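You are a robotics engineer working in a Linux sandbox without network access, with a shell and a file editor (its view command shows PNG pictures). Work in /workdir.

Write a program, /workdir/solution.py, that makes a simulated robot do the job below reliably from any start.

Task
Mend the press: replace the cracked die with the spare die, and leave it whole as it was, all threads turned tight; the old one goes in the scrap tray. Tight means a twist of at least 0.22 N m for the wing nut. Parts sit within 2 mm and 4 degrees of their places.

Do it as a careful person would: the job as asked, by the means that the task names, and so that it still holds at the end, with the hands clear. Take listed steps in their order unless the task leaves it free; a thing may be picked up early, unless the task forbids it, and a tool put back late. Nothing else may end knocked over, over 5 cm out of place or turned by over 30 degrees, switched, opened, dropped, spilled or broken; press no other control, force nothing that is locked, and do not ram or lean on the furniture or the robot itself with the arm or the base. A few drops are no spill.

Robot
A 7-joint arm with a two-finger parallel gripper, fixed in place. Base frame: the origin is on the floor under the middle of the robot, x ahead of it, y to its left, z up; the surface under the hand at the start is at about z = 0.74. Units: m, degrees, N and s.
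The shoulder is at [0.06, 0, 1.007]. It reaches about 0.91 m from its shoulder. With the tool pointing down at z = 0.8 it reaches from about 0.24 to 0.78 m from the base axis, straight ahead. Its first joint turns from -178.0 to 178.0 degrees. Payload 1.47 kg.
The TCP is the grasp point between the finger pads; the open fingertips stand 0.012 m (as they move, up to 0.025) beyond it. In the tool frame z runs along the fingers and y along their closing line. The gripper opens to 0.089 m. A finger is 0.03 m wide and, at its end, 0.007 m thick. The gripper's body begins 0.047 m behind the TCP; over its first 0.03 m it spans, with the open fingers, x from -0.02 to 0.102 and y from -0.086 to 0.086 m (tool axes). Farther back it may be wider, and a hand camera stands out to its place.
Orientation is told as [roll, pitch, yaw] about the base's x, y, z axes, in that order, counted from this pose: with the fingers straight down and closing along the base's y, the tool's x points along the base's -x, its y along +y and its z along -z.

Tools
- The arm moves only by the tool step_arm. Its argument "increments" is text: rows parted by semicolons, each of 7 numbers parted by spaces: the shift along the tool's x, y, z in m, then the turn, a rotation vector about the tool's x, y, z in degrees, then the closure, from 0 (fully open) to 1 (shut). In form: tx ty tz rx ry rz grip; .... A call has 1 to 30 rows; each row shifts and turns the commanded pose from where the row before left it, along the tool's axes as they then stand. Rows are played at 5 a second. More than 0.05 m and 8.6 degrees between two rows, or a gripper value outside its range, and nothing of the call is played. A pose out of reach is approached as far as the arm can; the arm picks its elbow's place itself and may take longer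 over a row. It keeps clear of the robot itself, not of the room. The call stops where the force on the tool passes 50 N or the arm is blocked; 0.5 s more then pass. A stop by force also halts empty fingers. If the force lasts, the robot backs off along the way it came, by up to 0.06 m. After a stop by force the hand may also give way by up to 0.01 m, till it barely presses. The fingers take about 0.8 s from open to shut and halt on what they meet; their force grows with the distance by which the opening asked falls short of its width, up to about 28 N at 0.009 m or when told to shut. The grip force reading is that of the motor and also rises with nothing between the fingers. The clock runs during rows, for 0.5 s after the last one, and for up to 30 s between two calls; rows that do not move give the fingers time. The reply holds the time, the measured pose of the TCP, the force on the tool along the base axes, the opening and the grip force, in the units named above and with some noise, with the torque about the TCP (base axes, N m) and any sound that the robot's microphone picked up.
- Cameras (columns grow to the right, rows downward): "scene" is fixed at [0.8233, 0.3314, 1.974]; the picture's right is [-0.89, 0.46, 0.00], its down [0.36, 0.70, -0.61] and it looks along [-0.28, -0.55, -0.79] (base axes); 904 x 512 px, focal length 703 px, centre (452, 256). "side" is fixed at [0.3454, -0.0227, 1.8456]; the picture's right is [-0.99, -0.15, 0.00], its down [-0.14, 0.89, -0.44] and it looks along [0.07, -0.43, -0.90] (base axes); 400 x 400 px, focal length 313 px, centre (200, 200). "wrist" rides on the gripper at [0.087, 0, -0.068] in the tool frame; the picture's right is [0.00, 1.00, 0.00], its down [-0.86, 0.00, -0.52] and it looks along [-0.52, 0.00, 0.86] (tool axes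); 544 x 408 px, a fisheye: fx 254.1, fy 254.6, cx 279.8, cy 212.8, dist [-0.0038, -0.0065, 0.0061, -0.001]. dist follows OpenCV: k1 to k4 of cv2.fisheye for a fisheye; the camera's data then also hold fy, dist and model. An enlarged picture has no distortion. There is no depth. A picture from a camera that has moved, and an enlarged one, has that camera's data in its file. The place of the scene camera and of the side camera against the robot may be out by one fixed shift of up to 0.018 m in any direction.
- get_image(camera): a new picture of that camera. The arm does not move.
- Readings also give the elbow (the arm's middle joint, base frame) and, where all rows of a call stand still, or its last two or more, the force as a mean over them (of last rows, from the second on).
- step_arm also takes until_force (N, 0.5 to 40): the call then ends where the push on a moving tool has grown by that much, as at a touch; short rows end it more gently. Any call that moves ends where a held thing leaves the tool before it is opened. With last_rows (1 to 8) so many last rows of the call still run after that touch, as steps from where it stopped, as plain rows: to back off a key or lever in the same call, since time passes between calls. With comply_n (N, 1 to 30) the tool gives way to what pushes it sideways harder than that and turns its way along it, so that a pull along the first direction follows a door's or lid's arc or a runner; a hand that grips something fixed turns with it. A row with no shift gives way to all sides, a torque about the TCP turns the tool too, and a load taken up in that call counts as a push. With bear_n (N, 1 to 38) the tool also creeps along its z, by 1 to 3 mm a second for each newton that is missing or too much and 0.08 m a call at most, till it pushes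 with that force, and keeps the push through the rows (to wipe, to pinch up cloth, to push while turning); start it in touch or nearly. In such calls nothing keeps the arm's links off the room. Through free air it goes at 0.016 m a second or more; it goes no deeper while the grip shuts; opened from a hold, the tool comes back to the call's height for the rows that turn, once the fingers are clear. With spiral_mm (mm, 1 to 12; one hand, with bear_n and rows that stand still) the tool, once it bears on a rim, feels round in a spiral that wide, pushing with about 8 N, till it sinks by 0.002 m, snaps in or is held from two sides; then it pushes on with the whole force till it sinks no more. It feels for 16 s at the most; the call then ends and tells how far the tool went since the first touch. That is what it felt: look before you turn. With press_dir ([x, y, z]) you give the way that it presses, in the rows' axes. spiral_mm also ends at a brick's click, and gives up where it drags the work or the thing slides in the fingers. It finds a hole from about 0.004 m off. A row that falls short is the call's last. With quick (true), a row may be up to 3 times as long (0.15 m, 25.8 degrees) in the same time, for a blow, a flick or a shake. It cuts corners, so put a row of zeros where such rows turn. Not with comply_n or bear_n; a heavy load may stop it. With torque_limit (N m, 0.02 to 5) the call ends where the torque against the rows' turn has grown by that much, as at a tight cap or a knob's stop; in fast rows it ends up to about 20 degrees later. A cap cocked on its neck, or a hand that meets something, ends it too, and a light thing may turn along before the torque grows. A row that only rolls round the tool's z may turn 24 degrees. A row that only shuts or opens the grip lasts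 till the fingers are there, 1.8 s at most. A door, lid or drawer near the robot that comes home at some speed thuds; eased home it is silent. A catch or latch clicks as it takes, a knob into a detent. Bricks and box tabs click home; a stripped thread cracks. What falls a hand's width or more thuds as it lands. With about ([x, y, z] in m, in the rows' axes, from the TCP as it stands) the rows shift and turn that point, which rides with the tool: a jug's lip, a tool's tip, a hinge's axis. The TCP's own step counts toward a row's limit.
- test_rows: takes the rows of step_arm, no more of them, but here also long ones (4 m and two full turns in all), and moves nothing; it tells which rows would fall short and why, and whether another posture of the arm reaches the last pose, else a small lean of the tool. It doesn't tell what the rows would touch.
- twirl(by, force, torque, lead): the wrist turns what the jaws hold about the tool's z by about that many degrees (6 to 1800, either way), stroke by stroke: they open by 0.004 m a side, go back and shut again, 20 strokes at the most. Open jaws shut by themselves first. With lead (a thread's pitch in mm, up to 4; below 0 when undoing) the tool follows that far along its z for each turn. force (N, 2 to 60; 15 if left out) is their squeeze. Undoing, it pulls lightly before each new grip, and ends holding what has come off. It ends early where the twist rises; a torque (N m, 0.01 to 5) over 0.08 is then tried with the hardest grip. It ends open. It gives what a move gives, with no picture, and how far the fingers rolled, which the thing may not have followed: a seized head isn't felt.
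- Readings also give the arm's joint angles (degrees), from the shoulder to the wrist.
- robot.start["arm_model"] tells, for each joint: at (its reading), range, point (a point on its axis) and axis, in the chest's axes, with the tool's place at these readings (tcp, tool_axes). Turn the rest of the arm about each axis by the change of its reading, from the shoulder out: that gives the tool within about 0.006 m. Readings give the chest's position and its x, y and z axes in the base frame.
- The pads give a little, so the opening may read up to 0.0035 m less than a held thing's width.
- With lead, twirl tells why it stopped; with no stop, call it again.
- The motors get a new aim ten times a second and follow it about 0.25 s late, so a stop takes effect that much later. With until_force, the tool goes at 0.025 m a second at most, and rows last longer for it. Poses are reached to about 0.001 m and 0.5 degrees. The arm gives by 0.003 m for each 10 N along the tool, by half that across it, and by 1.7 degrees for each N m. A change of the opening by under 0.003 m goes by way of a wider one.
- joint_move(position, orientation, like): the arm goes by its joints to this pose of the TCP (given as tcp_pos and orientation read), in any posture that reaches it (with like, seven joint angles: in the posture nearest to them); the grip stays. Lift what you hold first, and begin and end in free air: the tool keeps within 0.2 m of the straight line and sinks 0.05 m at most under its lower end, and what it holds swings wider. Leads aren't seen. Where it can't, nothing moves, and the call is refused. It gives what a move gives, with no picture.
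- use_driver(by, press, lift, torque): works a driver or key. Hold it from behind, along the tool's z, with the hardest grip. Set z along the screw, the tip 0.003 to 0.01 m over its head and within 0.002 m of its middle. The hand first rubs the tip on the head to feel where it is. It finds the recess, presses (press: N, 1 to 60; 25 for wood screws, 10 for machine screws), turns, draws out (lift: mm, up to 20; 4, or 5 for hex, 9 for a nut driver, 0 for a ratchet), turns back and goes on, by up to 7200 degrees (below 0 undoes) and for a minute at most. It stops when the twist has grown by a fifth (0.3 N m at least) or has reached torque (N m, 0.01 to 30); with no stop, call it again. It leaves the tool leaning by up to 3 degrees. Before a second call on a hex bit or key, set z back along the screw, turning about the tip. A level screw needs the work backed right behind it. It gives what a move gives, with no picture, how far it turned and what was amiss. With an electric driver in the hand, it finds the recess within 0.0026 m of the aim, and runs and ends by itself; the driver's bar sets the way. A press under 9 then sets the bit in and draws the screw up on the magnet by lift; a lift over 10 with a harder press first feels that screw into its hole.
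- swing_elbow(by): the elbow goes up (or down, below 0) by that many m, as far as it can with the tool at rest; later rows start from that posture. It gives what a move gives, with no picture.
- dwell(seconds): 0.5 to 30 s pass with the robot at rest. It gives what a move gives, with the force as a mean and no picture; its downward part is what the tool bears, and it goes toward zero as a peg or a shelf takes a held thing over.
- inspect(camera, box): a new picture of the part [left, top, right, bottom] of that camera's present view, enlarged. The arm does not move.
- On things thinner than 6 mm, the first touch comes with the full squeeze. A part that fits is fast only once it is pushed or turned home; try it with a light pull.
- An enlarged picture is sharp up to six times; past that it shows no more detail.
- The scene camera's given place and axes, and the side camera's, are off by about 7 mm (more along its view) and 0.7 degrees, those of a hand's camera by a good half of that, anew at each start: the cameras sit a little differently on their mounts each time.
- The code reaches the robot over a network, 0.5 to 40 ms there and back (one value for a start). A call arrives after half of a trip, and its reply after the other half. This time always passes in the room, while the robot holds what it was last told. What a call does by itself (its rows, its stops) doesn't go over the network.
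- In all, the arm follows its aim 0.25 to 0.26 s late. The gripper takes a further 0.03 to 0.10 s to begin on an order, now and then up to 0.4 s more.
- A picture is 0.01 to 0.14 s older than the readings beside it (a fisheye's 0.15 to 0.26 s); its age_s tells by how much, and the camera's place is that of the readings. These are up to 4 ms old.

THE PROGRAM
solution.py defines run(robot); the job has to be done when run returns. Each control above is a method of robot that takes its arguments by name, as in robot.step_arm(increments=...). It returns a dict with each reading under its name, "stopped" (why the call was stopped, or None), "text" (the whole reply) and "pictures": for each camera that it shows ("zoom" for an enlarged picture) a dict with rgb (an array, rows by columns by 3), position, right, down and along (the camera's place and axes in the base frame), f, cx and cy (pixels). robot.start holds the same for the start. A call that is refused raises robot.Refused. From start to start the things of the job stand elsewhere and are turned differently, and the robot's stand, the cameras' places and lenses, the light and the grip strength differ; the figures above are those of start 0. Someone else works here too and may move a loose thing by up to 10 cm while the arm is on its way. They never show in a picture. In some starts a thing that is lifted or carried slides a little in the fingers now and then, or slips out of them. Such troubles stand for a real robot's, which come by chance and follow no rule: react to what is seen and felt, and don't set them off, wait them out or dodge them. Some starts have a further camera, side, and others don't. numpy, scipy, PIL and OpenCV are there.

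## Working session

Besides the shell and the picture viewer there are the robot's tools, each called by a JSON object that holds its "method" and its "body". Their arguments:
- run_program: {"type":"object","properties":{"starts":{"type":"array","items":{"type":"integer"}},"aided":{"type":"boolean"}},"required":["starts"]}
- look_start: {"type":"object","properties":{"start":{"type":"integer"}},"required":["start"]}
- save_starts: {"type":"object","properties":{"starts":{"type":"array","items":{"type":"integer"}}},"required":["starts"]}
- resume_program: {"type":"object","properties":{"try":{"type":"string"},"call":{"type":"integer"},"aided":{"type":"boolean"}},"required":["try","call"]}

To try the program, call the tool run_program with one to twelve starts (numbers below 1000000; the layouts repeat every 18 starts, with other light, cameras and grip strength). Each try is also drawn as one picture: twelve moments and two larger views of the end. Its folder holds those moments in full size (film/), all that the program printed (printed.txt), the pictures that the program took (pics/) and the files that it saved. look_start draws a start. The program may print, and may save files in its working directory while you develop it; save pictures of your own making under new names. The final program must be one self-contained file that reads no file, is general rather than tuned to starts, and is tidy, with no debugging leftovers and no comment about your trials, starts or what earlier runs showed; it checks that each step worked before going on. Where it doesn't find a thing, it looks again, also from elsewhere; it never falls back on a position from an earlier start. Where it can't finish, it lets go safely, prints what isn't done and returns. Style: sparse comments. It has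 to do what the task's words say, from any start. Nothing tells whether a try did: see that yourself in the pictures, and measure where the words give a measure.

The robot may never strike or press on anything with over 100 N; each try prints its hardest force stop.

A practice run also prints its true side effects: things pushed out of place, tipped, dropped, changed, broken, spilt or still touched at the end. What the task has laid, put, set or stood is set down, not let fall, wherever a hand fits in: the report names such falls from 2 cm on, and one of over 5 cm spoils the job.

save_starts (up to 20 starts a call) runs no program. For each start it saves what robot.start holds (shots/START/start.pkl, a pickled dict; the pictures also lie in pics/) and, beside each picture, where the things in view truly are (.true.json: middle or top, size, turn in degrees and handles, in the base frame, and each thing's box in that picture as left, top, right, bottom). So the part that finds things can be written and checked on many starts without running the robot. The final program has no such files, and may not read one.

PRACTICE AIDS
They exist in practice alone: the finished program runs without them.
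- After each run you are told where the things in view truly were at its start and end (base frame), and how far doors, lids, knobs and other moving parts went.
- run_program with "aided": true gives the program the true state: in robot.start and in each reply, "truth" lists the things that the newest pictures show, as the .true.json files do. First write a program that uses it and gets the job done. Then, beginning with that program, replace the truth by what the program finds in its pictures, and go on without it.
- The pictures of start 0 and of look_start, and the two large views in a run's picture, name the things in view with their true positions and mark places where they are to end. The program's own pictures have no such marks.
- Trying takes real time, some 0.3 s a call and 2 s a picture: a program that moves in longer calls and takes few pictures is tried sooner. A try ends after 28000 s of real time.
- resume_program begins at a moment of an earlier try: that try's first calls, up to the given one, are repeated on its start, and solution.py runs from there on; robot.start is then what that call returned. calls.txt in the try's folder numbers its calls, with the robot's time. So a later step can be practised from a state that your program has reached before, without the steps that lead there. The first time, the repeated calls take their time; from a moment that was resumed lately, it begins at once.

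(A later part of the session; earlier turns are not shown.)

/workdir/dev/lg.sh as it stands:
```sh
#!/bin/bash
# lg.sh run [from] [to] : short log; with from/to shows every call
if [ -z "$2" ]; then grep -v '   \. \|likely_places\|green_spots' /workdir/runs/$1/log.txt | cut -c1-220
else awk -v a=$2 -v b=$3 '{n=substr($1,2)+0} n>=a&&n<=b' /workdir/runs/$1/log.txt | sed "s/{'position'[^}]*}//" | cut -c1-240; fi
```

{"method": "run_program", "body": {"starts": [100,101,102,103,104,105,106,107,108,109,110,111], "aided": true}}

```text
start 100: the program ran to its end; ended at 955 s after 620 calls; force stops 0; side effects: none; picture: runs/025_start100/film.png
truly, at the start (base frame, m): spare die middle [0.663, -0.32, 0.751], turned 6.0 degrees; brass barrel middle [0.474, -0.481, 0.862], turned -135.0 degrees; press bridge middle [0.474, -0.481, 0.936], turned -135.0 degrees; wing nut middle [0.516, -0.439, 0.929], turned -135.0 degrees; wing nut middle [0.431, -0.523, 0.929], turned -135.0 degrees; cracked die middle [0.474, -0.481, 0.815], turned -135.0 degrees; scrap tray top [0.315, -0.633, 0.744], turned -135.0 degrees
truly, at the end (base frame, m): spare die middle [0.473, -0.481, 0.815], turned -75.0 degrees; brass barrel middle [0.473, -0.481, 0.862], turned -135.0 degrees; press bridge middle [0.473, -0.481, 0.936], turned -136.0 degrees; wing nut middle [0.516, -0.438, 0.929], turned -37.0 degrees; wing nut middle [0.43, -0.523, 0.929], turned -161.0 degrees; cracked die middle [0.314, -0.633, 0.755], turned -120.0 degrees; scrap tray top [0.315, -0.633, 0.744], turned -135.0 degrees; press stand middle [0.473, -0.48, 0.836], turned -135.0 degrees; scrap tray middle [0.315, -0.633, 0.755], turned -135.0 degrees
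end [] 1 620 955.2

start 101: the program ran to its end; ended at 916 s after 598 calls; force stops 0; side effects: none; picture: runs/025_start101/film.png
truly, at the start (base frame, m): spare die middle [0.534, -0.37, 0.751], turned 57.0 degrees; brass barrel middle [0.438, -0.516, 0.862], turned -135.0 degrees; press bridge middle [0.438, -0.516, 0.936], turned -135.0 degrees; wing nut middle [0.481, -0.474, 0.929], turned -135.0 degrees; wing nut middle [0.396, -0.559, 0.929], turned -135.0 degrees; cracked die middle [0.438, -0.516, 0.815], turned -135.0 degrees; scrap tray top [0.279, -0.668, 0.744], turned -135.0 degrees
truly, at the end (base frame, m): spare die middle [0.438, -0.515, 0.815], turned 105.0 degrees; brass barrel middle [0.438, -0.515, 0.862], turned -136.0 degrees; press bridge middle [0.438, -0.515, 0.936], turned -135.0 degrees; wing nut middle [0.48, -0.473, 0.929], turned 152.0 degrees; wing nut middle [0.395, -0.558, 0.929], turned -159.0 degrees; cracked die middle [0.279, -0.67, 0.755], turned -120.0 degrees; scrap tray top [0.279, -0.668, 0.744], turned -135.0 degrees; press stand middle [0.438, -0.516, 0.836], turned -135.0 degrees; scrap tray middle [0.279, -0.668, 0.755], turned -135.0 degrees
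end [] 0 598 915.5

start 102: the program ran to its end; ended at 953 s after 622 calls; force stops 0; side effects: none; picture: runs/025_start102/film.png
truly, at the start (base frame, m): spare die middle [0.626, -0.361, 0.751], turned -174.0 degrees; brass barrel middle [0.403, -0.41, 0.862], turned -135.0 degrees; press bridge middle [0.403, -0.41, 0.936], turned -135.0 degrees; wing nut middle [0.445, -0.368, 0.929], turned -135.0 degrees; wing nut middle [0.361, -0.453, 0.929], turned -135.0 degrees; scrap tray top [0.244, -0.562, 0.744], turned -135.0 degrees; press stand middle [0.403, -0.41, 0.836], turned -135.0 degrees; scrap tray middle [0.244, -0.562, 0.755], turned -135.0 degrees
truly, at the end (base frame, m): spare die middle [0.402, -0.409, 0.815], turned 165.0 degrees; brass barrel middle [0.402, -0.409, 0.862], turned -134.0 degrees; press bridge middle [0.402, -0.409, 0.936], turned -135.0 degrees; wing nut middle [0.444, -0.366, 0.929], turned -31.0 degrees; wing nut middle [0.359, -0.451, 0.929], turned -162.0 degrees; cracked die middle [0.244, -0.564, 0.755], turned -120.0 degrees; scrap tray top [0.244, -0.562, 0.744], turned -135.0 degrees; press stand middle [0.402, -0.409, 0.836], turned -135.0 degrees; scrap tray middle [0.244, -0.562, 0.755], turned -135.0 degrees
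end [] 0 622 952.6

start 103: the program ran to its end; ended at 979 s after 629 calls; force stops 0; side effects: none; picture: runs/025_start103/film.png
truly, at the start (base frame, m): spare die middle [0.582, -0.272, 0.751], turned -110.0 degrees; brass barrel middle [0.438, -0.375, 0.862], turned -135.0 degrees; press bridge middle [0.438, -0.375, 0.936], turned -135.0 degrees; wing nut middle [0.481, -0.332, 0.929], turned -135.0 degrees; wing nut middle [0.396, -0.417, 0.929], turned -135.0 degrees; scrap tray top [0.279, -0.527, 0.744], turned -135.0 degrees
truly, at the end (base frame, m): spare die middle [0.438, -0.374, 0.815], turned -75.0 degrees; brass barrel middle [0.438, -0.373, 0.862], turned -133.0 degrees; press bridge middle [0.437, -0.373, 0.936], turned -135.0 degrees; wing nut middle [0.48, -0.331, 0.929], turned 149.0 degrees; wing nut middle [0.395, -0.416, 0.929], turned 20.0 degrees; cracked die middle [0.279, -0.527, 0.755], turned 120.0 degrees; scrap tray top [0.279, -0.527, 0.744], turned -135.0 degrees; press stand middle [0.437, -0.374, 0.836], turned -135.0 degrees; scrap tray middle [0.279, -0.527, 0.755], turned -135.0 degrees
end [] 1 629 979.0

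start 104: the program ran to its end; ended at 976 s after 633 calls; force stops 0; side effects: none; picture: runs/025_start104/film.png
truly, at the start (base frame, m): spare die middle [0.517, -0.319, 0.751], turned 18.0 degrees; brass barrel middle [0.438, -0.445, 0.862], turned -135.0 degrees; press bridge middle [0.438, -0.445, 0.936], turned -135.0 degrees; wing nut middle [0.481, -0.403, 0.929], turned -135.0 degrees; wing nut middle [0.396, -0.488, 0.929], turned -135.0 degrees; cracked die middle [0.438, -0.445, 0.815], turned -135.0 degrees; scrap tray top [0.279, -0.598, 0.744], turned -135.0 degrees; press stand middle [0.438, -0.445, 0.836], turned -135.0 degrees
truly, at the end (base frame, m): spare die middle [0.437, -0.446, 0.815], turned -15.0 degrees; brass barrel middle [0.437, -0.446, 0.862], turned -136.0 degrees; press bridge middle [0.437, -0.446, 0.936], turned -135.0 degrees; wing nut middle [0.479, -0.403, 0.929], turned -33.0 degrees; wing nut middle [0.395, -0.488, 0.929], turned -151.0 degrees; cracked die middle [0.279, -0.598, 0.755], turned -120.0 degrees; scrap tray top [0.279, -0.598, 0.744], turned -135.0 degrees; press stand middle [0.437, -0.445, 0.836], turned -135.0 degrees; scrap tray middle [0.279, -0.598, 0.755], turned -135.0 degrees
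end [] 1 633 975.9

start 105: the program ran to its end; ended at 917 s after 614 calls; force stops 0; side effects: none; picture: runs/025_start105/film.png
truly, at the start (base frame, m): spare die middle [0.165, -0.377, 0.751], turned -139.0 degrees; brass barrel middle [0.368, -0.516, 0.862], turned -135.0 degrees; press bridge middle [0.368, -0.516, 0.936], turned -135.0 degrees; wing nut middle [0.41, -0.474, 0.929], turned -135.0 degrees; wing nut middle [0.325, -0.559, 0.929], turned -135.0 degrees; cracked die middle [0.368, -0.516, 0.815], turned -135.0 degrees; scrap tray top [0.208, -0.668, 0.744], turned -135.0 degrees
truly, at the end (base frame, m): spare die middle [0.367, -0.516, 0.815], turned 164.0 degrees; brass barrel middle [0.367, -0.515, 0.862], turned -135.0 degrees; press bridge middle [0.367, -0.516, 0.936], turned -136.0 degrees; wing nut middle [0.41, -0.474, 0.929], turned 148.0 degrees; wing nut middle [0.325, -0.558, 0.929], turned -161.0 degrees; cracked die middle [0.209, -0.669, 0.755], turned -120.0 degrees; scrap tray top [0.208, -0.668, 0.744], turned -135.0 degrees; press stand middle [0.367, -0.516, 0.836], turned -135.0 degrees; scrap tray middle [0.208, -0.668, 0.755], turned -135.0 degrees
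end [] 0 614 916.7

start 106: the program ran to its end; ended at 982 s after 654 calls; force stops 0; side effects: none; picture: runs/025_start106/film.png
truly, at the start (base frame, m): spare die middle [0.438, -0.119, 0.751], turned 55.0 degrees; brass barrel middle [0.438, -0.375, 0.862], turned -135.0 degrees; press bridge middle [0.438, -0.375, 0.936], turned -135.0 degrees; wing nut middle [0.481, -0.332, 0.929], turned -135.0 degrees; wing nut middle [0.396, -0.417, 0.929], turned -135.0 degrees; scrap tray top [0.279, -0.527, 0.744], turned -135.0 degrees
truly, at the end (base frame, m): spare die middle [0.438, -0.374, 0.815], turned 105.0 degrees; brass barrel middle [0.438, -0.374, 0.862], turned -136.0 degrees; press bridge middle [0.438, -0.374, 0.936], turned -135.0 degrees; wing nut middle [0.48, -0.332, 0.929], turned 149.0 degrees; wing nut middle [0.395, -0.416, 0.929], turned -160.0 degrees; cracked die middle [0.279, -0.527, 0.755], turned 120.0 degrees; scrap tray top [0.279, -0.527, 0.744], turned -135.0 degrees; press stand middle [0.438, -0.374, 0.836], turned -135.0 degrees; scrap tray middle [0.279, -0.527, 0.755], turned -135.0 degrees
end [] 1 654 981.5

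start 107: the program ran to its end; ended at 959 s after 626 calls; force stops 0; side effects: none; picture: runs/025_start107/film.png
truly, at the start (base frame, m): spare die middle [0.282, -0.371, 0.751], turned 62.0 degrees; brass barrel middle [0.332, -0.552, 0.862], turned -135.0 degrees; press bridge middle [0.332, -0.552, 0.936], turned -135.0 degrees; wing nut middle [0.375, -0.509, 0.929], turned -135.0 degrees; wing nut middle [0.29, -0.594, 0.929], turned -135.0 degrees; scrap tray top [0.173, -0.704, 0.744], turned -135.0 degrees
truly, at the end (base frame, m): spare die middle [0.331, -0.552, 0.815], turned 44.0 degrees; brass barrel middle [0.332, -0.551, 0.862], turned -136.0 degrees; press bridge middle [0.331, -0.551, 0.936], turned -135.0 degrees; wing nut middle [0.374, -0.509, 0.929], turned 146.0 degrees; wing nut middle [0.289, -0.593, 0.929], turned -152.0 degrees; cracked die middle [0.174, -0.705, 0.755], turned -120.0 degrees; scrap tray top [0.173, -0.704, 0.744], turned -135.0 degrees; press stand middle [0.332, -0.551, 0.836], turned -135.0 degrees; scrap tray middle [0.173, -0.704, 0.755], turned -135.0 degrees
end [] 1 626 959.0

start 108: the program ran to its end; ended at 904 s after 605 calls; force stops 0; side effects: none; picture: runs/025_start108/film.png
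truly, at the start (base frame, m): spare die middle [0.519, -0.54, 0.751], turned -83.0 degrees; brass barrel middle [0.332, -0.481, 0.862], turned -135.0 degrees; press bridge middle [0.332, -0.481, 0.936], turned -135.0 degrees; wing nut middle [0.375, -0.438, 0.929], turned -135.0 degrees; wing nut middle [0.29, -0.523, 0.929], turned -135.0 degrees; scrap tray top [0.173, -0.633, 0.744], turned -135.0 degrees; press stand middle [0.332, -0.481, 0.836], turned -135.0 degrees
truly, at the end (base frame, m): spare die middle [0.332, -0.481, 0.815], turned -135.0 degrees; brass barrel middle [0.332, -0.481, 0.862], turned -135.0 degrees; press bridge middle [0.332, -0.481, 0.936], turned -135.0 degrees; wing nut middle [0.374, -0.438, 0.929], turned 145.0 degrees; wing nut middle [0.289, -0.523, 0.929], turned -145.0 degrees; cracked die middle [0.172, -0.635, 0.755], turned -120.0 degrees; scrap tray top [0.173, -0.633, 0.744], turned -135.0 degrees; press stand middle [0.332, -0.481, 0.836], turned -135.0 degrees; scrap tray middle [0.173, -0.633, 0.755], turned -135.0 degrees
end [] 0 605 904.4

start 109: the program ran to its end; ended at 983 s after 631 calls; force stops 0; side effects: none; picture: runs/025_start109/film.png
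truly, at the start (base frame, m): spare die middle [0.618, -0.457, 0.751], turned 43.0 degrees; brass barrel middle [0.438, -0.516, 0.862], turned -135.0 degrees; press bridge middle [0.438, -0.516, 0.936], turned -135.0 degrees; wing nut middle [0.481, -0.474, 0.929], turned -135.0 degrees; wing nut middle [0.396, -0.559, 0.929], turned -135.0 degrees; scrap tray top [0.279, -0.668, 0.744], turned -135.0 degrees
truly, at the end (base frame, m): spare die middle [0.438, -0.515, 0.815], turned -15.0 degrees; brass barrel middle [0.437, -0.515, 0.862], turned -136.0 degrees; press bridge middle [0.437, -0.515, 0.936], turned -135.0 degrees; wing nut middle [0.48, -0.473, 0.929], turned 149.0 degrees; wing nut middle [0.395, -0.558, 0.929], turned -160.0 degrees; cracked die middle [0.279, -0.67, 0.755], turned -120.0 degrees; scrap tray top [0.279, -0.668, 0.744], turned -135.0 degrees; press stand middle [0.437, -0.515, 0.836], turned -135.0 degrees; scrap tray middle [0.279, -0.668, 0.755], turned -135.0 degrees
end [] 1 631 982.8

start 110: the program ran to its end; ended at 942 s after 615 calls; force stops 0; side effects: none; picture: runs/025_start110/film.png
truly, at the start (base frame, m): spare die middle [0.487, -0.262, 0.751], turned 121.0 degrees; brass barrel middle [0.403, -0.41, 0.862], turned -135.0 degrees; press bridge middle [0.403, -0.41, 0.936], turned -135.0 degrees; wing nut middle [0.445, -0.368, 0.929], turned -135.0 degrees; wing nut middle [0.361, -0.453, 0.929], turned -135.0 degrees; scrap tray top [0.244, -0.562, 0.744], turned -135.0 degrees; press stand middle [0.403, -0.41, 0.836], turned -135.0 degrees; scrap tray middle [0.244, -0.562, 0.755], turned -135.0 degrees
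truly, at the end (base frame, m): spare die middle [0.402, -0.409, 0.815], turned 105.0 degrees; brass barrel middle [0.402, -0.409, 0.862], turned -132.0 degrees; press bridge middle [0.402, -0.409, 0.936], turned -135.0 degrees; wing nut middle [0.444, -0.366, 0.929], turned -28.0 degrees; wing nut middle [0.359, -0.451, 0.929], turned -161.0 degrees; cracked die middle [0.243, -0.563, 0.755], turned -120.0 degrees; scrap tray top [0.244, -0.562, 0.744], turned -135.0 degrees; press stand middle [0.402, -0.409, 0.836], turned -135.0 degrees; scrap tray middle [0.244, -0.562, 0.755], turned -135.0 degrees
end [] 2 615 942.1

start 111: the program ran to its end; ended at 587 s after 262 calls; force stops 0; side effects: none; picture: runs/025_start111/film.png
truly, at the start (base frame, m): spare die middle [0.467, -0.307, 0.751], turned 22.0 degrees; brass barrel middle [0.474, -0.481, 0.862], turned -135.0 degrees; press bridge middle [0.474, -0.481, 0.936], turned -135.0 degrees; wing nut middle [0.516, -0.439, 0.929], turned -135.0 degrees; wing nut middle [0.431, -0.523, 0.929], turned -135.0 degrees; cracked die middle [0.474, -0.481, 0.815], turned -135.0 degrees; scrap tray top [0.315, -0.633, 0.744], turned -135.0 degrees; scrap tray middle [0.315, -0.633, 0.755], turned -135.0 degrees
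truly, at the end (base frame, m): spare die middle [0.467, -0.307, 0.751], turned 22.0 degrees; brass barrel middle [0.474, -0.481, 0.862], turned -135.0 degrees; press bridge middle [0.474, -0.481, 0.937], turned -135.0 degrees; wing nut middle [0.707, -0.39, 0.748], turned 11.0 degrees; wing nut middle [0.431, -0.523, 0.929], turned -135.0 degrees; cracked die middle [0.474, -0.481, 0.815], turned -135.0 degrees; scrap tray top [0.315, -0.633, 0.744], turned -135.0 degrees; press stand middle [0.474, -0.481, 0.836], turned -135.0 degrees
end ['the cracked die is not in the scrap tray', 'the spare die is not on the press', 'the second wing nut is not on the press'] 6 262 587.3
```

```bash
cd /workdir; grep -H "TROUBLE\|REFUSED" runs/025_start*/log.txt | sed 's/runs.025_start//; s/.log.txt//' | cut -c1-190; dev/lg.sh 025_start111 | sed -n '8,50p' | cut -c1-200
```

```text
100:[187 334] TROUBLE clear_away stopped in row 8: the held thing left the tool; the commanded pose is now the measured one < clear_away set_down carry travel move play
103:[329 537] TROUBLE put_on the first wing nut is not where it should be < put_on grip confirm lose
104:[409 665] TROUBLE put_on the held thing left the tool; the commanded pose is now the measured one < put_on insert carry travel jump
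106:[349 543] TROUBLE put_on the first wing nut is not where it should be < put_on grip take_hold lose
107:[330 534] TROUBLE put_on the first wing nut is not where it should be < put_on grip confirm lose
109:[305 510] TROUBLE put_on the bridge is not where it should be < put_on grip confirm lose
110:[111 191] TROUBLE clear_away the part has slipped < clear_away set_down carry travel move play check_hold
110:[113 193] TROUBLE recover stopped in row 1: the held thing left the tool; the commanded pose is now the measured one < recover feel play
111:[109 193] TROUBLE clear_away stopped in row 6: the held thing left the tool; the commanded pose is now the measured one < clear_away lift feel play
111:[139 252] TROUBLE clear_away the second wing nut is not where it should be < clear_away grip lose
111:[160 303] TROUBLE clear_away the second wing nut is not where it should be < clear_away grip lose
111:[190 385] TROUBLE clear_away the second wing nut is not where it should be < clear_away grip lose
111:[211 436] TROUBLE clear_away the second wing nut is not where it should be < clear_away grip lose
111:[241 520] TROUBLE clear_away the second wing nut is not where it should be < clear_away grip lose
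[40 60] recognise spare die [ 465.6  -305.03  752.  ] 0.83 tilt 0 (1.4s) [0.83 0.83 0.71 0.71 0.83 0.83 0.49 0.48]
[41 60] find spare die [ 466.95 -307.23  751.  ] yaw 22.2 tilt 0.0 | err [-0.05 -0.23  0.  ] yaw 0.2 truetilt 0 (4.4s) [0.83 0.83 0.71 0.71 0.83 0.83 0.49 0.48]
[41 60] ===== 3 clear_away second wing nut
[41 60] choose second wing nut (45, 'lean', 0, 'w', 0.004, 'tcp', array([-0. ,  0. , 38.9]), array([ 515.91, -438.49,  918.  ]), 45, 0) (0.1s) []
[45 69] sight second wing nut True [ 516.24 -438.33  928.85] yaw 45.0 tilt 0.0 | err [ 0.24  0.67 -0.15] yaw 0.0 truetilt 0 (0.1s) [0.76]
[47 72] settle [-0.04  0.33  1.2 ] [-0.14  0.14 -0.13] (0.0s) []
[91 157] comes_up False (179.8,) 6.22 (0.0s) []
[97 168] comes_up False (180.0,) 6.85 (0.0s) []
[103 180] comes_up False (180.1,) 7.47 (0.0s) []
[108 191] comes_up True (181.3,) 8.1 (0.0s) []
[109 193]       SLID second wing nut [-119.82   13.67   35.55] [0.431, -0.523, 0.929] 0
[109 193] TROUBLE clear_away stopped in row 6: the held thing left the tool; the commanded pose is now the measured one < clear_away lift feel play
[110 194]       SLID second wing nut [-119.82   13.67   35.55] [0.431, -0.523, 0.929] 0
[111 197] ===== 4 g second wing nut
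[120 208] recognise second wing nut [ 515.91 -438.49  934.05] 0.31 tilt 73 (15.3s) [0.38 0.27 0.36 0.32 0.26 0.3  0.19 0.33]
[138 252] recognise second wing nut [ 524.64 -373.88  764.  ] 0.6 tilt 85 (16.1s) [0.22 0.22 0.2  0.19 0.21 0.2  0.2  0.2 ]
[139 252] find second wing nut [ 498.59 -388.13  729.6 ] yaw -125.7 tilt 84.8 | err [-208.41    1.87  -18.4 ] yaw 43.3 truetilt 124 (32.7s) [0.38 0.27 0.36 0.32 0.26 0.3  0.19 0.33]
[139 252] ===== 5 clear_away second wing nut
[139 252] choose second wing nut None (0.0s) []
[139 252] TROUBLE clear_away the second wing nut is not where it should be < clear_away grip lose
[141 273] ===== 6 g second wing nut
[159 303] recognise second wing nut [ 486.59 -368.13  764.  ] 0.53 tilt 85 (16.8s) [0.26 0.26 0.14 0.15 0.25 0.14 0.18 0.15]
[160 303] find second wing nut [ 502.26 -387.08  727.01] yaw -120.0 tilt 85.2 | err [-204.74    2.92  -20.99] yaw 49.0 truetilt 124 (18.3s) [0.26 0.26 0.14 0.15 0.25 0.14 0.18 0.15]
[160 303] ===== 7 clear_away second wing nut
[160 303] choose second wing nut None (0.0s) []
[160 303] TROUBLE clear_away the second wing nut is not where it should be < clear_away grip lose
[162 324] ===== 8 g second wing nut
[180 354] recognise second wing nut [ 454.26 -411.08  752.  ] 0.47 tilt 103 (16.8s) [0.36 0.36 0.33 0.33 0.31 0.36 0.3  0.31]
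[189 385] recognise second wing nut [ 490.26 -371.08  764.  ] 0.72 tilt 82 (16.9s) [0.17 0.25 0.16 0.25 0.17 0.15 0.17 0.24]
[190 385] find second wing nut [ 496.33 -390.67  733.57] yaw -128.3 tilt 82.2 | err [-210.67   -0.67  -14.43] yaw 40.7 truetilt 124 (35.3s) [0.36 0.36 0.33 0.33 0.31 0.36 0.3  0.31]
[190 385] ===== 9 clear_away second wing nut
[190 385] choose second wing nut None (0.0s) []
[190 385] TROUBLE clear_away the second wing nut is not where it should be < clear_away grip lose
[192 406] ===== 10 g second wing nut
[210 436] recognise second wing nut [ 488.33 -370.67  764.  ] 0.51 tilt 85 (17.8s) [0.16 0.26 0.26 0.16 0.14 0.17 0.17 0.26]
[211 436] find second wing nut [ 502.47 -387.12  725.11] yaw -117.0 tilt 84.9 | err [-204.53    2.88  -22.89] yaw 52.0 truetilt 124 (19.3s) [0.16 0.26 0.26 0.16 0.14 0.17 0.17 0.26]
[211 436] ===== 11 clear_away second wing nut
[211 436] choose second wing nut None (0.0s) []
[211 436] TROUBLE clear_away the second wing nut is not where it should be < clear_away grip lose
[213 458] ===== 12 g second wing nut
[231 488] recognise second wing nut [ 458.47 -403.12  752.  ] 0.43 tilt 65 (16.8s) [0.19 0.18 0.17 0.2  0.13 0.22 0.16 0.12]
[240 520] recognise second wing nut [ 702.47 -391.12  752.  ] 0.61 tilt 122 (17.5s) [0.31 0.36 0.27 0.36 0.35 0.3  0.3  0.3 ]
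[241 520] find second wing nut [ 707.13 -389.68  747.15] yaw -168.6 tilt 122.3 | err [ 0.13  0.32 -0.85] yaw 0.4 truetilt 124 (36.1s) [0.19 0.18 0.17 0.2  0.13 0.22 0.16 0.12]
```

```bash
cd /workdir; dev/lg.sh 025_start101 | grep -v "settle\|comes_up" | cut -c1-190
```

```text
[0 0] ===== 0 find_press press
[20 29] feel_height 0.7399999999999999 [ 438.   -515.88  835.5 ] yaw 45.2 tilt 0.0 | err [-0.    0.12 -0.5 ] yaw 0.2 truetilt 0 (0.0s) []
[20 29] calibrate True [ 438.   -515.88  835.5 ] yaw 45.2 tilt 0.0 | err [-0.    0.12 -0.5 ] yaw 0.2 truetilt 0 mount [-2.61  0.99 -5.08] [ 0.14  0.13 -0.73] (1.5s) [0.68 0.77]
[20 29] ===== 1 g scrap tray
[30 43] recognise scrap tray [ 282.   -667.88  752.  ] 0.67 tilt 0 (1.7s) [0.73 0.73 0.73 0.73 0.73 0.73 0.73 0.25]
[31 43] find scrap tray [ 279.43 -668.02  754.5 ] yaw -44.9 tilt 0.0 | err [ 0.43 -0.02 -0.5 ] yaw 0.1 truetilt 0 (1.9s) [0.73 0.73 0.73 0.73 0.73 0.73 0.73 0.25]
[31 43] ===== 2 g spare die
[40 62] recognise spare die [ 534.   -367.88  752.  ] 0.87 tilt 0 (1.4s) [0.86 0.86 0.74 0.74 0.86 0.86 0.51 0.52]
[41 62] find spare die [ 533.99 -369.37  751.  ] yaw -3.1 tilt 0.0 | err [-0.01  0.63 -0.  ] yaw -0.1 truetilt 0 (4.4s) [0.86 0.86 0.74 0.74 0.86 0.86 0.51 0.52]
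[41 62] ===== 3 clear_away second wing nut
[41 62] choose second wing nut (-135, 'lean', 0, 'w', 0.004, 'tcp', array([ 0. ,  0. , 38.9]), array([ 480.27, -473.3 ,  918.  ]), 45, 0) (0.1s) []
[45 67] sight second wing nut True [ 480.29 -474.15  928.85] yaw 45.3 tilt 0.0 | err [-0.71 -0.15 -0.15] yaw 0.3 truetilt 0 (0.1s) [0.73]
[105 181] choose second wing nut (41, 'lean', 0, 'w', 0.004, 'tcp', array([ 0.16,  0.32, 39.01]), array([ 318.  , -405.88,  740.  ]), 120, 0) (0.3s) []
[109 188] sight_held second wing nut True [ 316.93 -406.01  800.58] yaw 120.0 tilt 1.2 | err [-0.07 -0.01  0.58] yaw -0.0 truetilt 0 inhand [-0.29 -0.1  38.47] [  0.91  -0.18 -57.29] (0.1s) 
[115 196] sight second wing nut True [ 316.92 -405.57  750.85] yaw 120.4 tilt 0.0 | err [-0.08 -0.57 -0.15] yaw 0.4 truetilt 0 (0.1s) [0.73]
[115 196] ===== 4 clear_away first wing nut
[115 196] choose first wing nut (-135, 'lean', 0, 'w', 0.004, 'tcp', array([-0. ,  0. , 38.9]), array([ 395.72, -558.45,  918.  ]), 45, 0) (0.1s) []
[120 202] sight first wing nut True [ 395.46 -558.96  928.85] yaw 45.3 tilt 0.0 | err [-0.54  0.04 -0.15] yaw 0.3 truetilt 0 (0.1s) [0.79]
[180 316] choose first wing nut (31, 'lean', 0, 'w', 0.004, 'tcp', array([-0.79,  0.56, 37.85]), array([ 378.  , -345.88,  740.  ]), 120, 0) (0.3s) []
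[184 322] sight_held first wing nut True [ 376.76 -347.07  801.6 ] yaw 119.8 tilt 0.2 | err [-0.24 -0.07 -0.4 ] yaw -0.2 truetilt 0 inhand [-0.75 -0.19 37.85] [ -0.2  -0.1 -57.3] (0.4s) [0.5
[190 330] sight first wing nut True [ 377.91 -346.01  750.85] yaw 120.4 tilt 0.0 | err [-0.09 -0.01 -0.15] yaw 0.4 truetilt 0 (0.1s) [0.73]
[190 330] ===== 5 clear_away bridge
[190 330] choose bridge (-45, 'lean', 0, 'w', 0.018000000000000002, 'tcp', array([-0.  ,  0.  , 85.45]), array([ 438.  , -515.88,  906.  ]), 45, 0) (0.0s) []
[195 336] sight bridge True [ 438.   -516.07  936.52] yaw 45.3 tilt 0.0 | err [-0.   -0.07  0.52] yaw 0.3 truetilt 0 (0.1s) [0.75]
[200 344] choose bridge (-45, 'lean', 0, 'w', 0.018000000000000002, 'tcp', array([ 0.08,  0.12, 85.8 ]), array([ 238.  , -465.88,  758.  ]), 0, 0) (0.4s) []
[204 350] sight_held bridge True [ 238.03 -465.45  839.03] yaw -0.1 tilt 0.3 | err [0.03 0.55 0.03] yaw -0.1 truetilt 1 inhand [-0.31 -0.33 85.8 ] [  0.     0.29 -57.3 ] (0.1s) [0.8  0.84]
[210 358] sight bridge True [ 237.68 -465.08  788.52] yaw -0.0 tilt 0.0 | err [-0.32 -0.08  0.52] yaw -0.0 truetilt 0 (0.1s) [0.79]
[210 358] ===== 6 clear_away barrel
[210 358] choose barrel (-82, 'lean', 0, 'w', 0.051000000000000004, 'tcp', array([-0.  ,  0.  , 88.41]), array([ 438.  , -515.88,  818.  ]), 45, 0) (1.1s) []
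[215 364] sight barrel True [ 437.82 -516.09  861.99] yaw 46.2 tilt 0.0 | err [-0.18 -0.09 -0.01] yaw -178.8 truetilt 0 (0.1s) [0.83]
[219 371] choose barrel (-81, 'lean', 0, 'w', 0.051000000000000004, 'tcp', array([-0.1 , -0.13, 89.11]), array([ 438.  , -285.88,  740.  ]), 90, 0) (0.5s) []
[223 378] sight_held barrel True [ 437.8  -287.08  833.69] yaw 90.2 tilt 0.1 | err [-0.2  -0.08  0.69] yaw -178.8 truetilt 0 inhand [-0.36 -0.02 89.11] [  0.1   -0.01 -57.3 ] (0.2s) [0.85 0.
[229 385] sight barrel True [ 437.82 -285.42  784.01] yaw 90.1 tilt 0.0 | err [-0.18  0.58  0.01] yaw -178.9 truetilt 0 (0.1s) [0.85]
[229 385] ===== 7 clear_away cracked die
[229 385] choose cracked die (-97, 'lean', 0, 'w', 0.046, 'tcp', array([-0.  ,  0.  , 26.39]), array([ 438.  , -515.88,  812.  ]), 45, 0) (1.1s) []
[234 392] sight cracked die True [ 437.22 -515.96  815.  ] yaw 45.1 tilt 0.0 | err [-0.78  0.04 -0.  ] yaw 0.1 truetilt 0 (0.1s) [0.74]
[238 399] choose cracked die (-97, 'lean', 0, 'w', 0.046, 'tcp', array([ 0.31,  0.28, 25.9 ]), array([ 279.43, -668.02,  752.  ]), 60, 0) (0.3s) []
[242 406] sight scrap tray True [ 279.03 -669.6   754.5 ] yaw -44.9 tilt 0.0 | err [ 0.03 -1.6  -0.5 ] yaw 0.1 truetilt 0 (0.4s) [0.59 0.6  0.41 0.58 0.29 0.37]
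[244 408] sight_held cracked die True [ 279.47 -669.54  805.3 ] yaw 60.0 tilt 0.1 | err [0.47 0.46 0.3 ] yaw 0.0 truetilt 0 inhand [-0.17 -0.02 25.9 ] [ -0.1  -0.1 -57.3] (0.1s) [0.88 0.9 ]
[250 415] sight cracked die True [ 278.93 -670.14  755.  ] yaw 60.0 tilt 0.0 | err [-0.07 -0.14  0.  ] yaw 0.0 truetilt 0 (0.1s) [0.87]
[250 415] ===== 8 put_on spare die
[250 415] choose spare die (-41, 'lean', 0, 'w', 0.046, 'tcp', array([ 0.  ,  0.  , 26.39]), array([ 438.  , -515.88,  812.  ]), 45, 0) (5.6s) []
[255 427] sight spare die True [ 533.88 -369.23  750.99] yaw -3.2 tilt 0.0 | err [-0.12  0.77 -0.01] yaw -0.2 truetilt 0 (0.1s) [0.92]
[263 441] sight_held spare die True [ 438.17 -514.15  841.89] yaw 45.0 tilt 0.3 | err [ 0.17 -0.15 -0.11] yaw -0.0 truetilt 0 inhand [ 0.44 -0.15 27.01] [ -0.2  -0.1 -57.3] (0.1s) [0.71 0.72
[263 441] sight press True [ 437.73 -515.15  835.5 ] yaw 45.0 tilt 0.0 | err [-0.27  0.85 -0.5 ] yaw 0.0 truetilt 0 (0.1s) [0.71]
[271 451] sight spare die True [ 437.95 -515.33  815.  ] yaw 45.4 tilt 0.0 | err [-0.05 -0.33  0.  ] yaw 0.4 truetilt 0 (0.1s) [0.9]
[271 451] ===== 9 put_on barrel
[271 451] choose barrel (-37, 'lean', 0, 'w', 0.051000000000000004, 'tcp', array([ 0.  ,  0.  , 88.41]), array([ 437.73, -515.15,  818.  ]), 45, 0) (1.6s) []
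[276 460] sight barrel True [ 437.96 -285.51  784.01] yaw 90.1 tilt 0.0 | err [-0.04  0.49  0.01] yaw -178.9 truetilt 0 (0.1s) [0.88]
[285 473] sight_held barrel True [ 438.84 -515.95  889.11] yaw 45.0 tilt 0.1 | err [-0.16  0.05  0.11] yaw -179.0 truetilt 0 inhand [-0.45  0.07 87.89] [  0.1  -0.1 -57.3] (0.1s) [0.87 0.88]
[285 473] sight press True [ 437.44 -515.6   835.5 ] yaw 45.1 tilt 0.0 | err [-0.56  0.4  -0.5 ] yaw 0.1 truetilt 0 (0.1s) [0.68]
[294 485] sight barrel True [ 438.5  -515.16  862.01] yaw 46.9 tilt 0.0 | err [ 0.5  -0.16  0.01] yaw -177.1 truetilt 0 (0.1s) [0.87]
[294 485] ===== 10 put_on bridge
[294 485] choose bridge (-90, 'lean', 0, 'w', 0.018000000000000002, 'tcp', array([ 0.  ,  0.  , 85.45]), array([ 437.44, -515.6 ,  906.  ]), 45, 0) (0.1s) []
[299 492] sight bridge True [ 236.96 -464.85  788.53] yaw -0.0 tilt 0.0 | err [-1.04  0.15  0.53] yaw -0.0 truetilt 0 (0.1s) [0.73]
[307 504] sight_held bridge True [ 437.77 -515.88  981.43] yaw 45.2 tilt 0.1 | err [-0.23  0.12  0.43] yaw 0.2 truetilt 0 inhand [ 0.11 -0.5  86.3 ] [  0.2    0.31 -57.3 ] (0.2s) [0.78 0.79]
[307 504] sight press True [ 438.02 -515.27  835.5 ] yaw 45.2 tilt 0.0 | err [ 0.02  0.73 -0.5 ] yaw 0.2 truetilt 0 (0.1s) [0.77]
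[313 511] sight_held bridge True [ 437.87 -515.33  950.98] yaw 45.0 tilt 0.7 | err [-0.13 -0.33 -0.02] yaw 0.0 truetilt 1 inhand [ 0.33  0.48 86.44] [ -0.21  -0.49 -57.3 ] (0.2s) [0.61 0.79]
[313 511] sight press True [ 438.09 -515.87  835.5 ] yaw 45.2 tilt 0.0 | err [ 0.09  0.13 -0.5 ] yaw 0.2 truetilt 0 (0.1s) [0.79]
[320 520] sight bridge True [ 437.67 -515.82  936.52] yaw 45.1 tilt 0.0 | err [-0.33  0.18  0.52] yaw 0.1 truetilt 0 (0.1s) [0.76]
[320 520] ===== 11 put_on first wing nut
[320 520] choose first wing nut (-60, 'lean', 0, 'w', 0.004, 'tcp', array([-0. ,  0. , 38.9]), array([ 395.8 , -558.43,  918.  ]), 45, 0) (0.3s) []
[325 526] sight first wing nut True [ 378.21 -345.83  750.85] yaw 120.6 tilt 0.0 | err [ 0.21  0.17 -0.15] yaw 0.6 truetilt 0 (0.1s) [0.72]
[333 538] sight_held first wing nut True [ 395.31 -559.11  961.75] yaw 45.5 tilt 0.2 | err [ 0.31 -0.11 -0.25] yaw 0.5 truetilt 0 inhand [ 0.41 -0.04 39.9 ] [ -0.   -0.2 -57.3] (0.1s) [0.8 0
[333 538] sight press True [ 437.53 -515.66  835.5 ] yaw 45.3 tilt 0.0 | err [-0.47  0.34 -0.5 ] yaw 0.3 truetilt 0 (0.1s) [0.71]
[393 646] ===== 12 put_on second wing nut
[393 646] choose second wing nut (-60, 'lean', 0, 'w', 0.004, 'tcp', array([-0. ,  0. , 38.9]), array([ 479.75, -473.03,  918.  ]), 45, 0) (0.3s) []
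[398 653] sight second wing nut True [ 316.57 -405.35  750.85] yaw 120.6 tilt 0.0 | err [-0.43 -0.35 -0.15] yaw 0.6 truetilt 0 (0.1s) [0.71]
[408 667] sight_held second wing nut True [ 479.78 -473.31  960.85] yaw 45.4 tilt 0.2 | err [-0.22 -0.31 -0.15] yaw 0.4 truetilt 0 inhand [ 0.31 -0.   38.8 ] [  0.3  -0.3 -57.3] (0.1s) [0.67
[408 667] sight press True [ 437.67 -515.96  835.5 ] yaw 45.2 tilt 0.0 | err [-0.33  0.04 -0.5 ] yaw 0.2 truetilt 0 (0.0s) [0.65]
[466 772] ===== 13 tighten second wing nut
[470 777] twist -0.002 None (0.0s) []
[470 777] choose second wing nut (38, 'lean', 0, 'w', 0.004, 'tcp', array([-0. ,  0. , 38.9]), array([ 479.96, -473.41,  918.4 ]), -142, 0) (0.1s) []
[473 778] sight second wing nut True [ 479.97 -473.24  929.25] yaw -142.4 tilt 0.0 | err [-0.03 -0.24  0.25] yaw -0.4 truetilt 0 (0.1s) [0.79]
[498 806] twist 0.053 -0.38 (0.0s) []
[503 811] twist 0.118 -0.43 (0.0s) []
[505 814] ===== 14 tighten first wing nut
[509 818] twist -0.008 None (0.0s) []
[509 818] choose first wing nut (-19, 'lean', 0, 'w', 0.004, 'tcp', array([ 0. ,  0. , 38.9]), array([ 395.37, -558.52,  918.2 ]), 161, 0) (0.1s) []
[514 824] sight first wing nut True [ 395.4  -558.65  929.05] yaw 161.7 tilt 0.0 | err [ 0.4  -0.65  0.05] yaw 0.7 truetilt 0 (0.1s) [0.74]
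[534 842] twist 0.195 -0.16 (0.0s) []
[539 847] twist 0.18 -0.18 (0.0s) []
[544 852] twist 0.228 -0.2 (0.0s) []
[549 857] twist 0.255 -0.22 (0.0s) []
[554 862] twist 0.298 -0.24 (0.0s) []
[556 864] ===== 15 tighten second wing nut
[560 868] twist -0.01 None (0.0s) []
[560 868] choose second wing nut (-22, 'lean', 0, 'w', 0.004, 'tcp', array([ 0. , -0. , 38.9]), array([ 479.97, -473.24,  917.57]), -22, 0) (0.0s) []
[565 874] sight second wing nut True [ 480.49 -473.1   928.42] yaw -22.1 tilt 0.0 | err [ 0.49 -0.1  -0.58] yaw -0.1 truetilt 0 (0.1s) [0.73]
[573 884] twist 0.845 -0.48 (0.0s) []
[575 886] ===== 16 tighten first wing nut
[579 890] twist 0.002 None (0.0s) []
[579 890] choose first wing nut (-145, 'lean', 0, 'w', 0.004, 'tcp', array([-0. , -0. , 38.9]), array([ 395.4 , -558.65,  917.76]), 35, 0) (0.0s) []
[584 896] sight first wing nut True [ 394.39 -558.7   928.61] yaw 33.9 tilt 0.0 | err [-0.61 -0.7  -0.39] yaw -0.1 truetilt 0 (0.1s) [0.76]
[595 911] twist 0.513 -0.28 (0.0s) []
```

```bash
cd /workdir; dev/lg.sh 025_start101 514 598 | sed "s/\[0\.[0-9]*, -0\.[0-9]*, \([0-9.]*\)\] \[[-0-9.]*, [-0-9.]*, \([-0-9.]*\)\]/z \1 yaw \2/" | grep -v "dwell\|choose\|sight\|settle" | cut -c1-150; for s in runs/025_start1*; do echo $s $(grep "\] twist\|== .* tighten" $s/log.txt | grep -v None | awk '{print ($3=="twist")?$4:"|"}'); done
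```

```text
[515 825]    . step_ 2  z 0.9898 yaw 161.6 F [0.2, -0.1, -0.3] M [0.02, 0.02, -0.01] op 0.0221 j 0.6 -40.4  
[516 827]    . step_ 7 {'until_force': 5} z 0.9574 yaw 161.6 F [0.7, 0.0, 0.5] M [0.0, 0.01, -0.03] op 0.0221 j 0.5 -40.5  
[517 828]    . step_ 2  z 0.9573 yaw 161.7 F [-0.07, 1.25, 0.09] M [0.05, 0.0, 0.03] op 0.0039 j 0.5 -40.5  
[518 829]    . step_ 2  z 0.9572 yaw 146.9 F [-0.5, 4.4, 1.0] M [0.01, -0.02, 0.06] op 0.0039 j -2.0 -26.7  
[519 830]    . step_ 2  z 0.9571 yaw 132.1 F [-0.1, 4.2, -0.2] M [0.04, -0.05, 0.09] op 0.0039 j -4.6 -12.8  
[520 831]    . step_ 2  z 0.9571 yaw 117.2 F [-1.0, 3.7, -0.4] M [-0.04, -0.03, 0.15] op 0.0039 j -7.2 1.3  
[521 832]    . step_ 1  z 0.9571 yaw 111.2 F [-1.1, 4.4, 0.0] M [-0.07, -0.02, 0.13] op 0.0039 j -8.2 7.0  
[522 832]    . step_ 1  z 0.9571 yaw 104.9 F [-0.3, 3.4, -1.0] M [-0.11, -0.06, 0.13] op 0.0039 j -9.4 13.1  
[523 833]    . step_ 1  z 0.957 yaw 99.3 F [-0.5, 4.6, 0.4] M [-0.06, -0.03, 0.15] op 0.0039 j -10.4 18.4  
[524 834]    . step_ 1  z 0.957 yaw 93.2 F [0.0, 0.7, -0.1] M [0.02, 0.01, 0.13] op 0.0039 j -11.5 24.1  
[525 835]    . step_ 1  z 0.957 yaw 87.1 F [0.1, 0.1, -1.1] M [-0.04, -0.04, 0.18] op 0.0039 j -12.5 29.9  
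[526 835]    . step_ 1  z 0.957 yaw 81.2 F [-0.6, 3.0, 0.1] M [-0.01, -0.01, 0.22] op 0.0039 j -13.6 35.5  
[527 836]    . step_ 1  z 0.957 yaw 75.1 F [-1.8, 2.8, 0.8] M [-0.05, 0.07, 0.25] op 0.0039 j -14.6 41.2  
[528 837]    . step_ 1  z 0.9569 yaw 69.2 F [-1.2, 3.3, 1.2] M [0.01, 0.04, 0.28] op 0.0044 j -15.7 46.9  
[529 838]    . step_ 1  z 0.9569 yaw 63.1 F [-0.6, 3.3, 0.9] M [-0.04, 0.05, 0.29] op 0.0044 j -16.7 52.6  
[530 838]    . step_ 1  z 0.9569 yaw 57.5 F [0.0, 0.9, -0.1] M [-0.11, 0.04, 0.32] op 0.0044 j -17.7 57.8  
[534 842] twist 0.195 -0.16 (0.0s) []
[535 843]    . step_ 1  z 0.9569 yaw 51.5 F [0.0, 1.0, 0.8] M [0.11, -0.06, 0.36] op 0.0043 j -18.7 63.5  
[539 847] twist 0.18 -0.18 (0.0s) []
[540 848]    . step_ 1  z 0.9569 yaw 45.5 F [-0.7, -1.3, 0.4] M [-0.09, 0.06, 0.35] op 0.0048 j -19.8 69.2  
[544 852] twist 0.228 -0.2 (0.0s) []
[545 853]    . step_ 1  z 0.9569 yaw 39.6 F [0.3, -0.1, -0.3] M [-0.22, 0.2, 0.43] op 0.0043 j -20.8 74.7  
[549 857] twist 0.255 -0.22 (0.0s) []
[550 858]    . step_ 1  z 0.9568 yaw 33.9 F [-0.8, 2.2, -0.1] M [0.19, -0.09, 0.45] op 0.0044 j -21.7 80.2  
[554 862] twist 0.298 -0.24 (0.0s) []
[555 863]    . step_ 2  z 0.9571 yaw 32.9 F [-0.39, 0.62, -0.13] M [0.01, 0.0, 0.01] op 0.0222 j -21.9 81.1  
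[556 864]    . step_ 4  z 0.9897 yaw 32.9 F [-0.7, -1.1, 0.4] M [0.0, -0.02, 0.0] op 0.0222 j -22.1 81.6  
[556 864] ===== 15 tighten second wing nut
[560 868] twist -0.01 None (0.0s) []
[561 869]    . step_ 2  z 0.9891 yaw 32.9 F [0.16, -0.1, -0.15] M [0.0, 0.03, 0.01] op 0.0222 j -22.0 81.6  
[562 870]    . step_ 2  z 1.0388 yaw 32.9 F [-0.4, -1.2, -1.1] M [0.02, 0.01, -0.01] op 0.0222 j -21.6 82.6  
[563 873]    . joint 1  z 1.0401 yaw 157.5 F [0.4, 0.0, -0.1] M [0.0, 0.0, -0.02] op 0.0222 j -2.5 -26.5  
[564 874]    . step_ 3  z 0.9889 yaw 157.6 F [-0.3, 0.0, 0.3] M [0.01, 0.0, -0.02] op 0.0222 j -2.6 -26.7  
[566 875]    . step_ 2  z 0.9894 yaw 158.1 F [-0.4, -0.8, -0.6] M [0.02, 0.02, -0.02] op 0.0222 j -2.5 -27.2  
[567 877]    . step_ 7 {'until_force': 5} z 0.957 yaw 158.1 F [-0.5, 0.3, 0.4] M [-0.02, -0.04, 0.0] op 0.0222 j -2.6 -27.2  
[568 879]    . step_ 2  z 0.957 yaw 157.9 F [-0.11, -0.06, 0.11] M [0.08, 0.28, -0.09] op 0.004 j -2.6 -27.0  
[569 880]    . step_ 2  z 0.9573 yaw 144.6 F [-0.1, -0.3, 2.3] M [0.01, 0.04, 0.84] op 0.0089 j -5.0 -14.4  
[573 884] twist 0.845 -0.48 (0.0s) []
[574 885]    . step_ 2  z 0.9559 yaw 143.0 F [0.06, -0.1, 0.68] M [-0.01, -0.02, 0.03] op 0.0215 j -5.2 -12.9  
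[575 886]    . step_ 4  z 0.9891 yaw 143.0 F [0.5, -0.5, 0.5] M [-0.02, 0.0, -0.02] op 0.0215 j -5.4 -12.9  
[575 886] ===== 16 tighten first wing nut
[579 890] twist 0.002 None (0.0s) []
[580 891]    . step_ 2  z 0.9891 yaw 143.0 F [-0.03, 0.21, -0.32] M [-0.02, 0.01, 0.01] op 0.0215 j -5.3 -12.9  
[581 892]    . step_ 2  z 1.0392 yaw 143.0 F [0.0, -0.4, 0.8] M [-0.05, 0.0, 0.01] op 0.0215 j -5.5 -12.7  
[582 895]    . joint 1  z 1.0396 yaw 35.2 F [0.7, 0.3, 0.3] M [0.0, -0.03, 0.04] op 0.0215 j -4.8 84.5  
[583 896]    . step_ 3  z 0.9886 yaw 35.4 F [0.1, -0.5, -1.3] M [-0.03, 0.04, 0.03] op 0.0215 j -1.7 85.0  
[585 897]    . step_ 2  z 0.9895 yaw 33.9 F [0.2, 0.3, 0.2] M [0.03, 0.02, 0.01] op 0.0215 j -2.0 86.4  
[586 899]    . step_ 7 {'until_force': 5} z 0.9567 yaw 33.9 F [0.4, -0.1, -0.2] M [0.03, -0.01, 0.0] op 0.0215 j -2.3 86.3  
[587 900]    . step_ 2  z 0.9568 yaw 33.8 F [0.52, -0.93, -0.07] M [0.1, -0.22, -0.08] op 0.0042 j -2.3 86.4  
[588 904]    . step_ 11  z 0.969 yaw -146.0 F [-0.5, -0.1, 0.0] M [0.01, -0.02, 0.02] op 0.0219 j 25.7 -85.3  
[589 905]    . step_ 3  z 0.9562 yaw -146.0 F [-0.3, -0.4, -0.1] M [0.03, 0.0, 0.02] op 0.0219 j 25.5 -85.0  
[590 906]    . step_ 2  z 0.9562 yaw -146.2 F [-1.49, 2.6, 0.86] M [-0.06, 0.17, -0.14] op 0.0038 j 25.5 -84.9  
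[591 907]    . step_ 2  z 0.9562 yaw -159.4 F [-2.5, 5.3, 1.1] M [0.09, 0.05, 0.67] op 0.0048 j 22.9 -72.4  
[595 911] twist 0.513 -0.28 (0.0s) []
[596 913]    . step_ 2  z 0.9562 yaw -160.3 F [-0.17, 0.36, -0.22] M [-0.01, 0.03, 0.03] op 0.0218 j 22.7 -71.6  
[597 914]    . step_ 4  z 0.9901 yaw -161.1 F [0.1, -0.1, 1.4] M [0.06, 0.0, -0.01] op 0.0218 j 22.3 -71.5  
[598 916]    . step_ 4  z 1.1012 yaw -161.1 F [-0.2, -0.3, 0.2] M [-0.04, -0.03, 0.01] op 0.0218 j 21.9 -72.8  
runs/025_start100 | 0.09 0.11 0.16 | 0.165 0.168 0.185 0.21 0.24 0.308 0.252 0.312 0.39 | 0.867 | 0.722
runs/025_start101 | 0.053 0.118 | 0.195 0.18 0.228 0.255 0.298 | 0.845 | 0.513
runs/025_start102 | 0.1 0.13 | 0.158 0.192 0.235 0.2 0.208 0.275 0.39 | 0.84 | 0.63
runs/025_start103 | 0.058 0.128 | 0.215 0.173 0.182 0.298 0.245 0.25 0.428 | 0.772 | 0.65
runs/025_start104 | 0.088 0.115 | 0.152 0.175 0.168 0.185 0.205 0.29 | 0.867 | 0.425
runs/025_start105 | 0.048 0.095 0.135 | 0.162 0.195 0.235 0.257 0.235 0.33 | 0.855 | 0.582
runs/025_start106 | 0.08 0.125 | 0.15 0.192 0.205 0.222 0.235 0.257 0.248 0.335 | 0.852 | 0.658
runs/025_start107 | 0.06 0.06 0.107 | 0.188 0.215 0.25 0.298 | 0.832 | 0.438
runs/025_start108 | 0.098 0.08 0.14 | 0.165 0.178 0.21 0.238 0.258 0.29 0.332 | 0.845 | 0.393
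runs/025_start109 | 0.085 0.098 | 0.16 0.19 0.195 0.198 0.242 0.268 0.335 | 0.835 | 0.56
runs/025_start110 | 0.11 | 0.173 0.18 0.192 0.258 0.335 | 0.838 | 0.535
runs/025_start111
```

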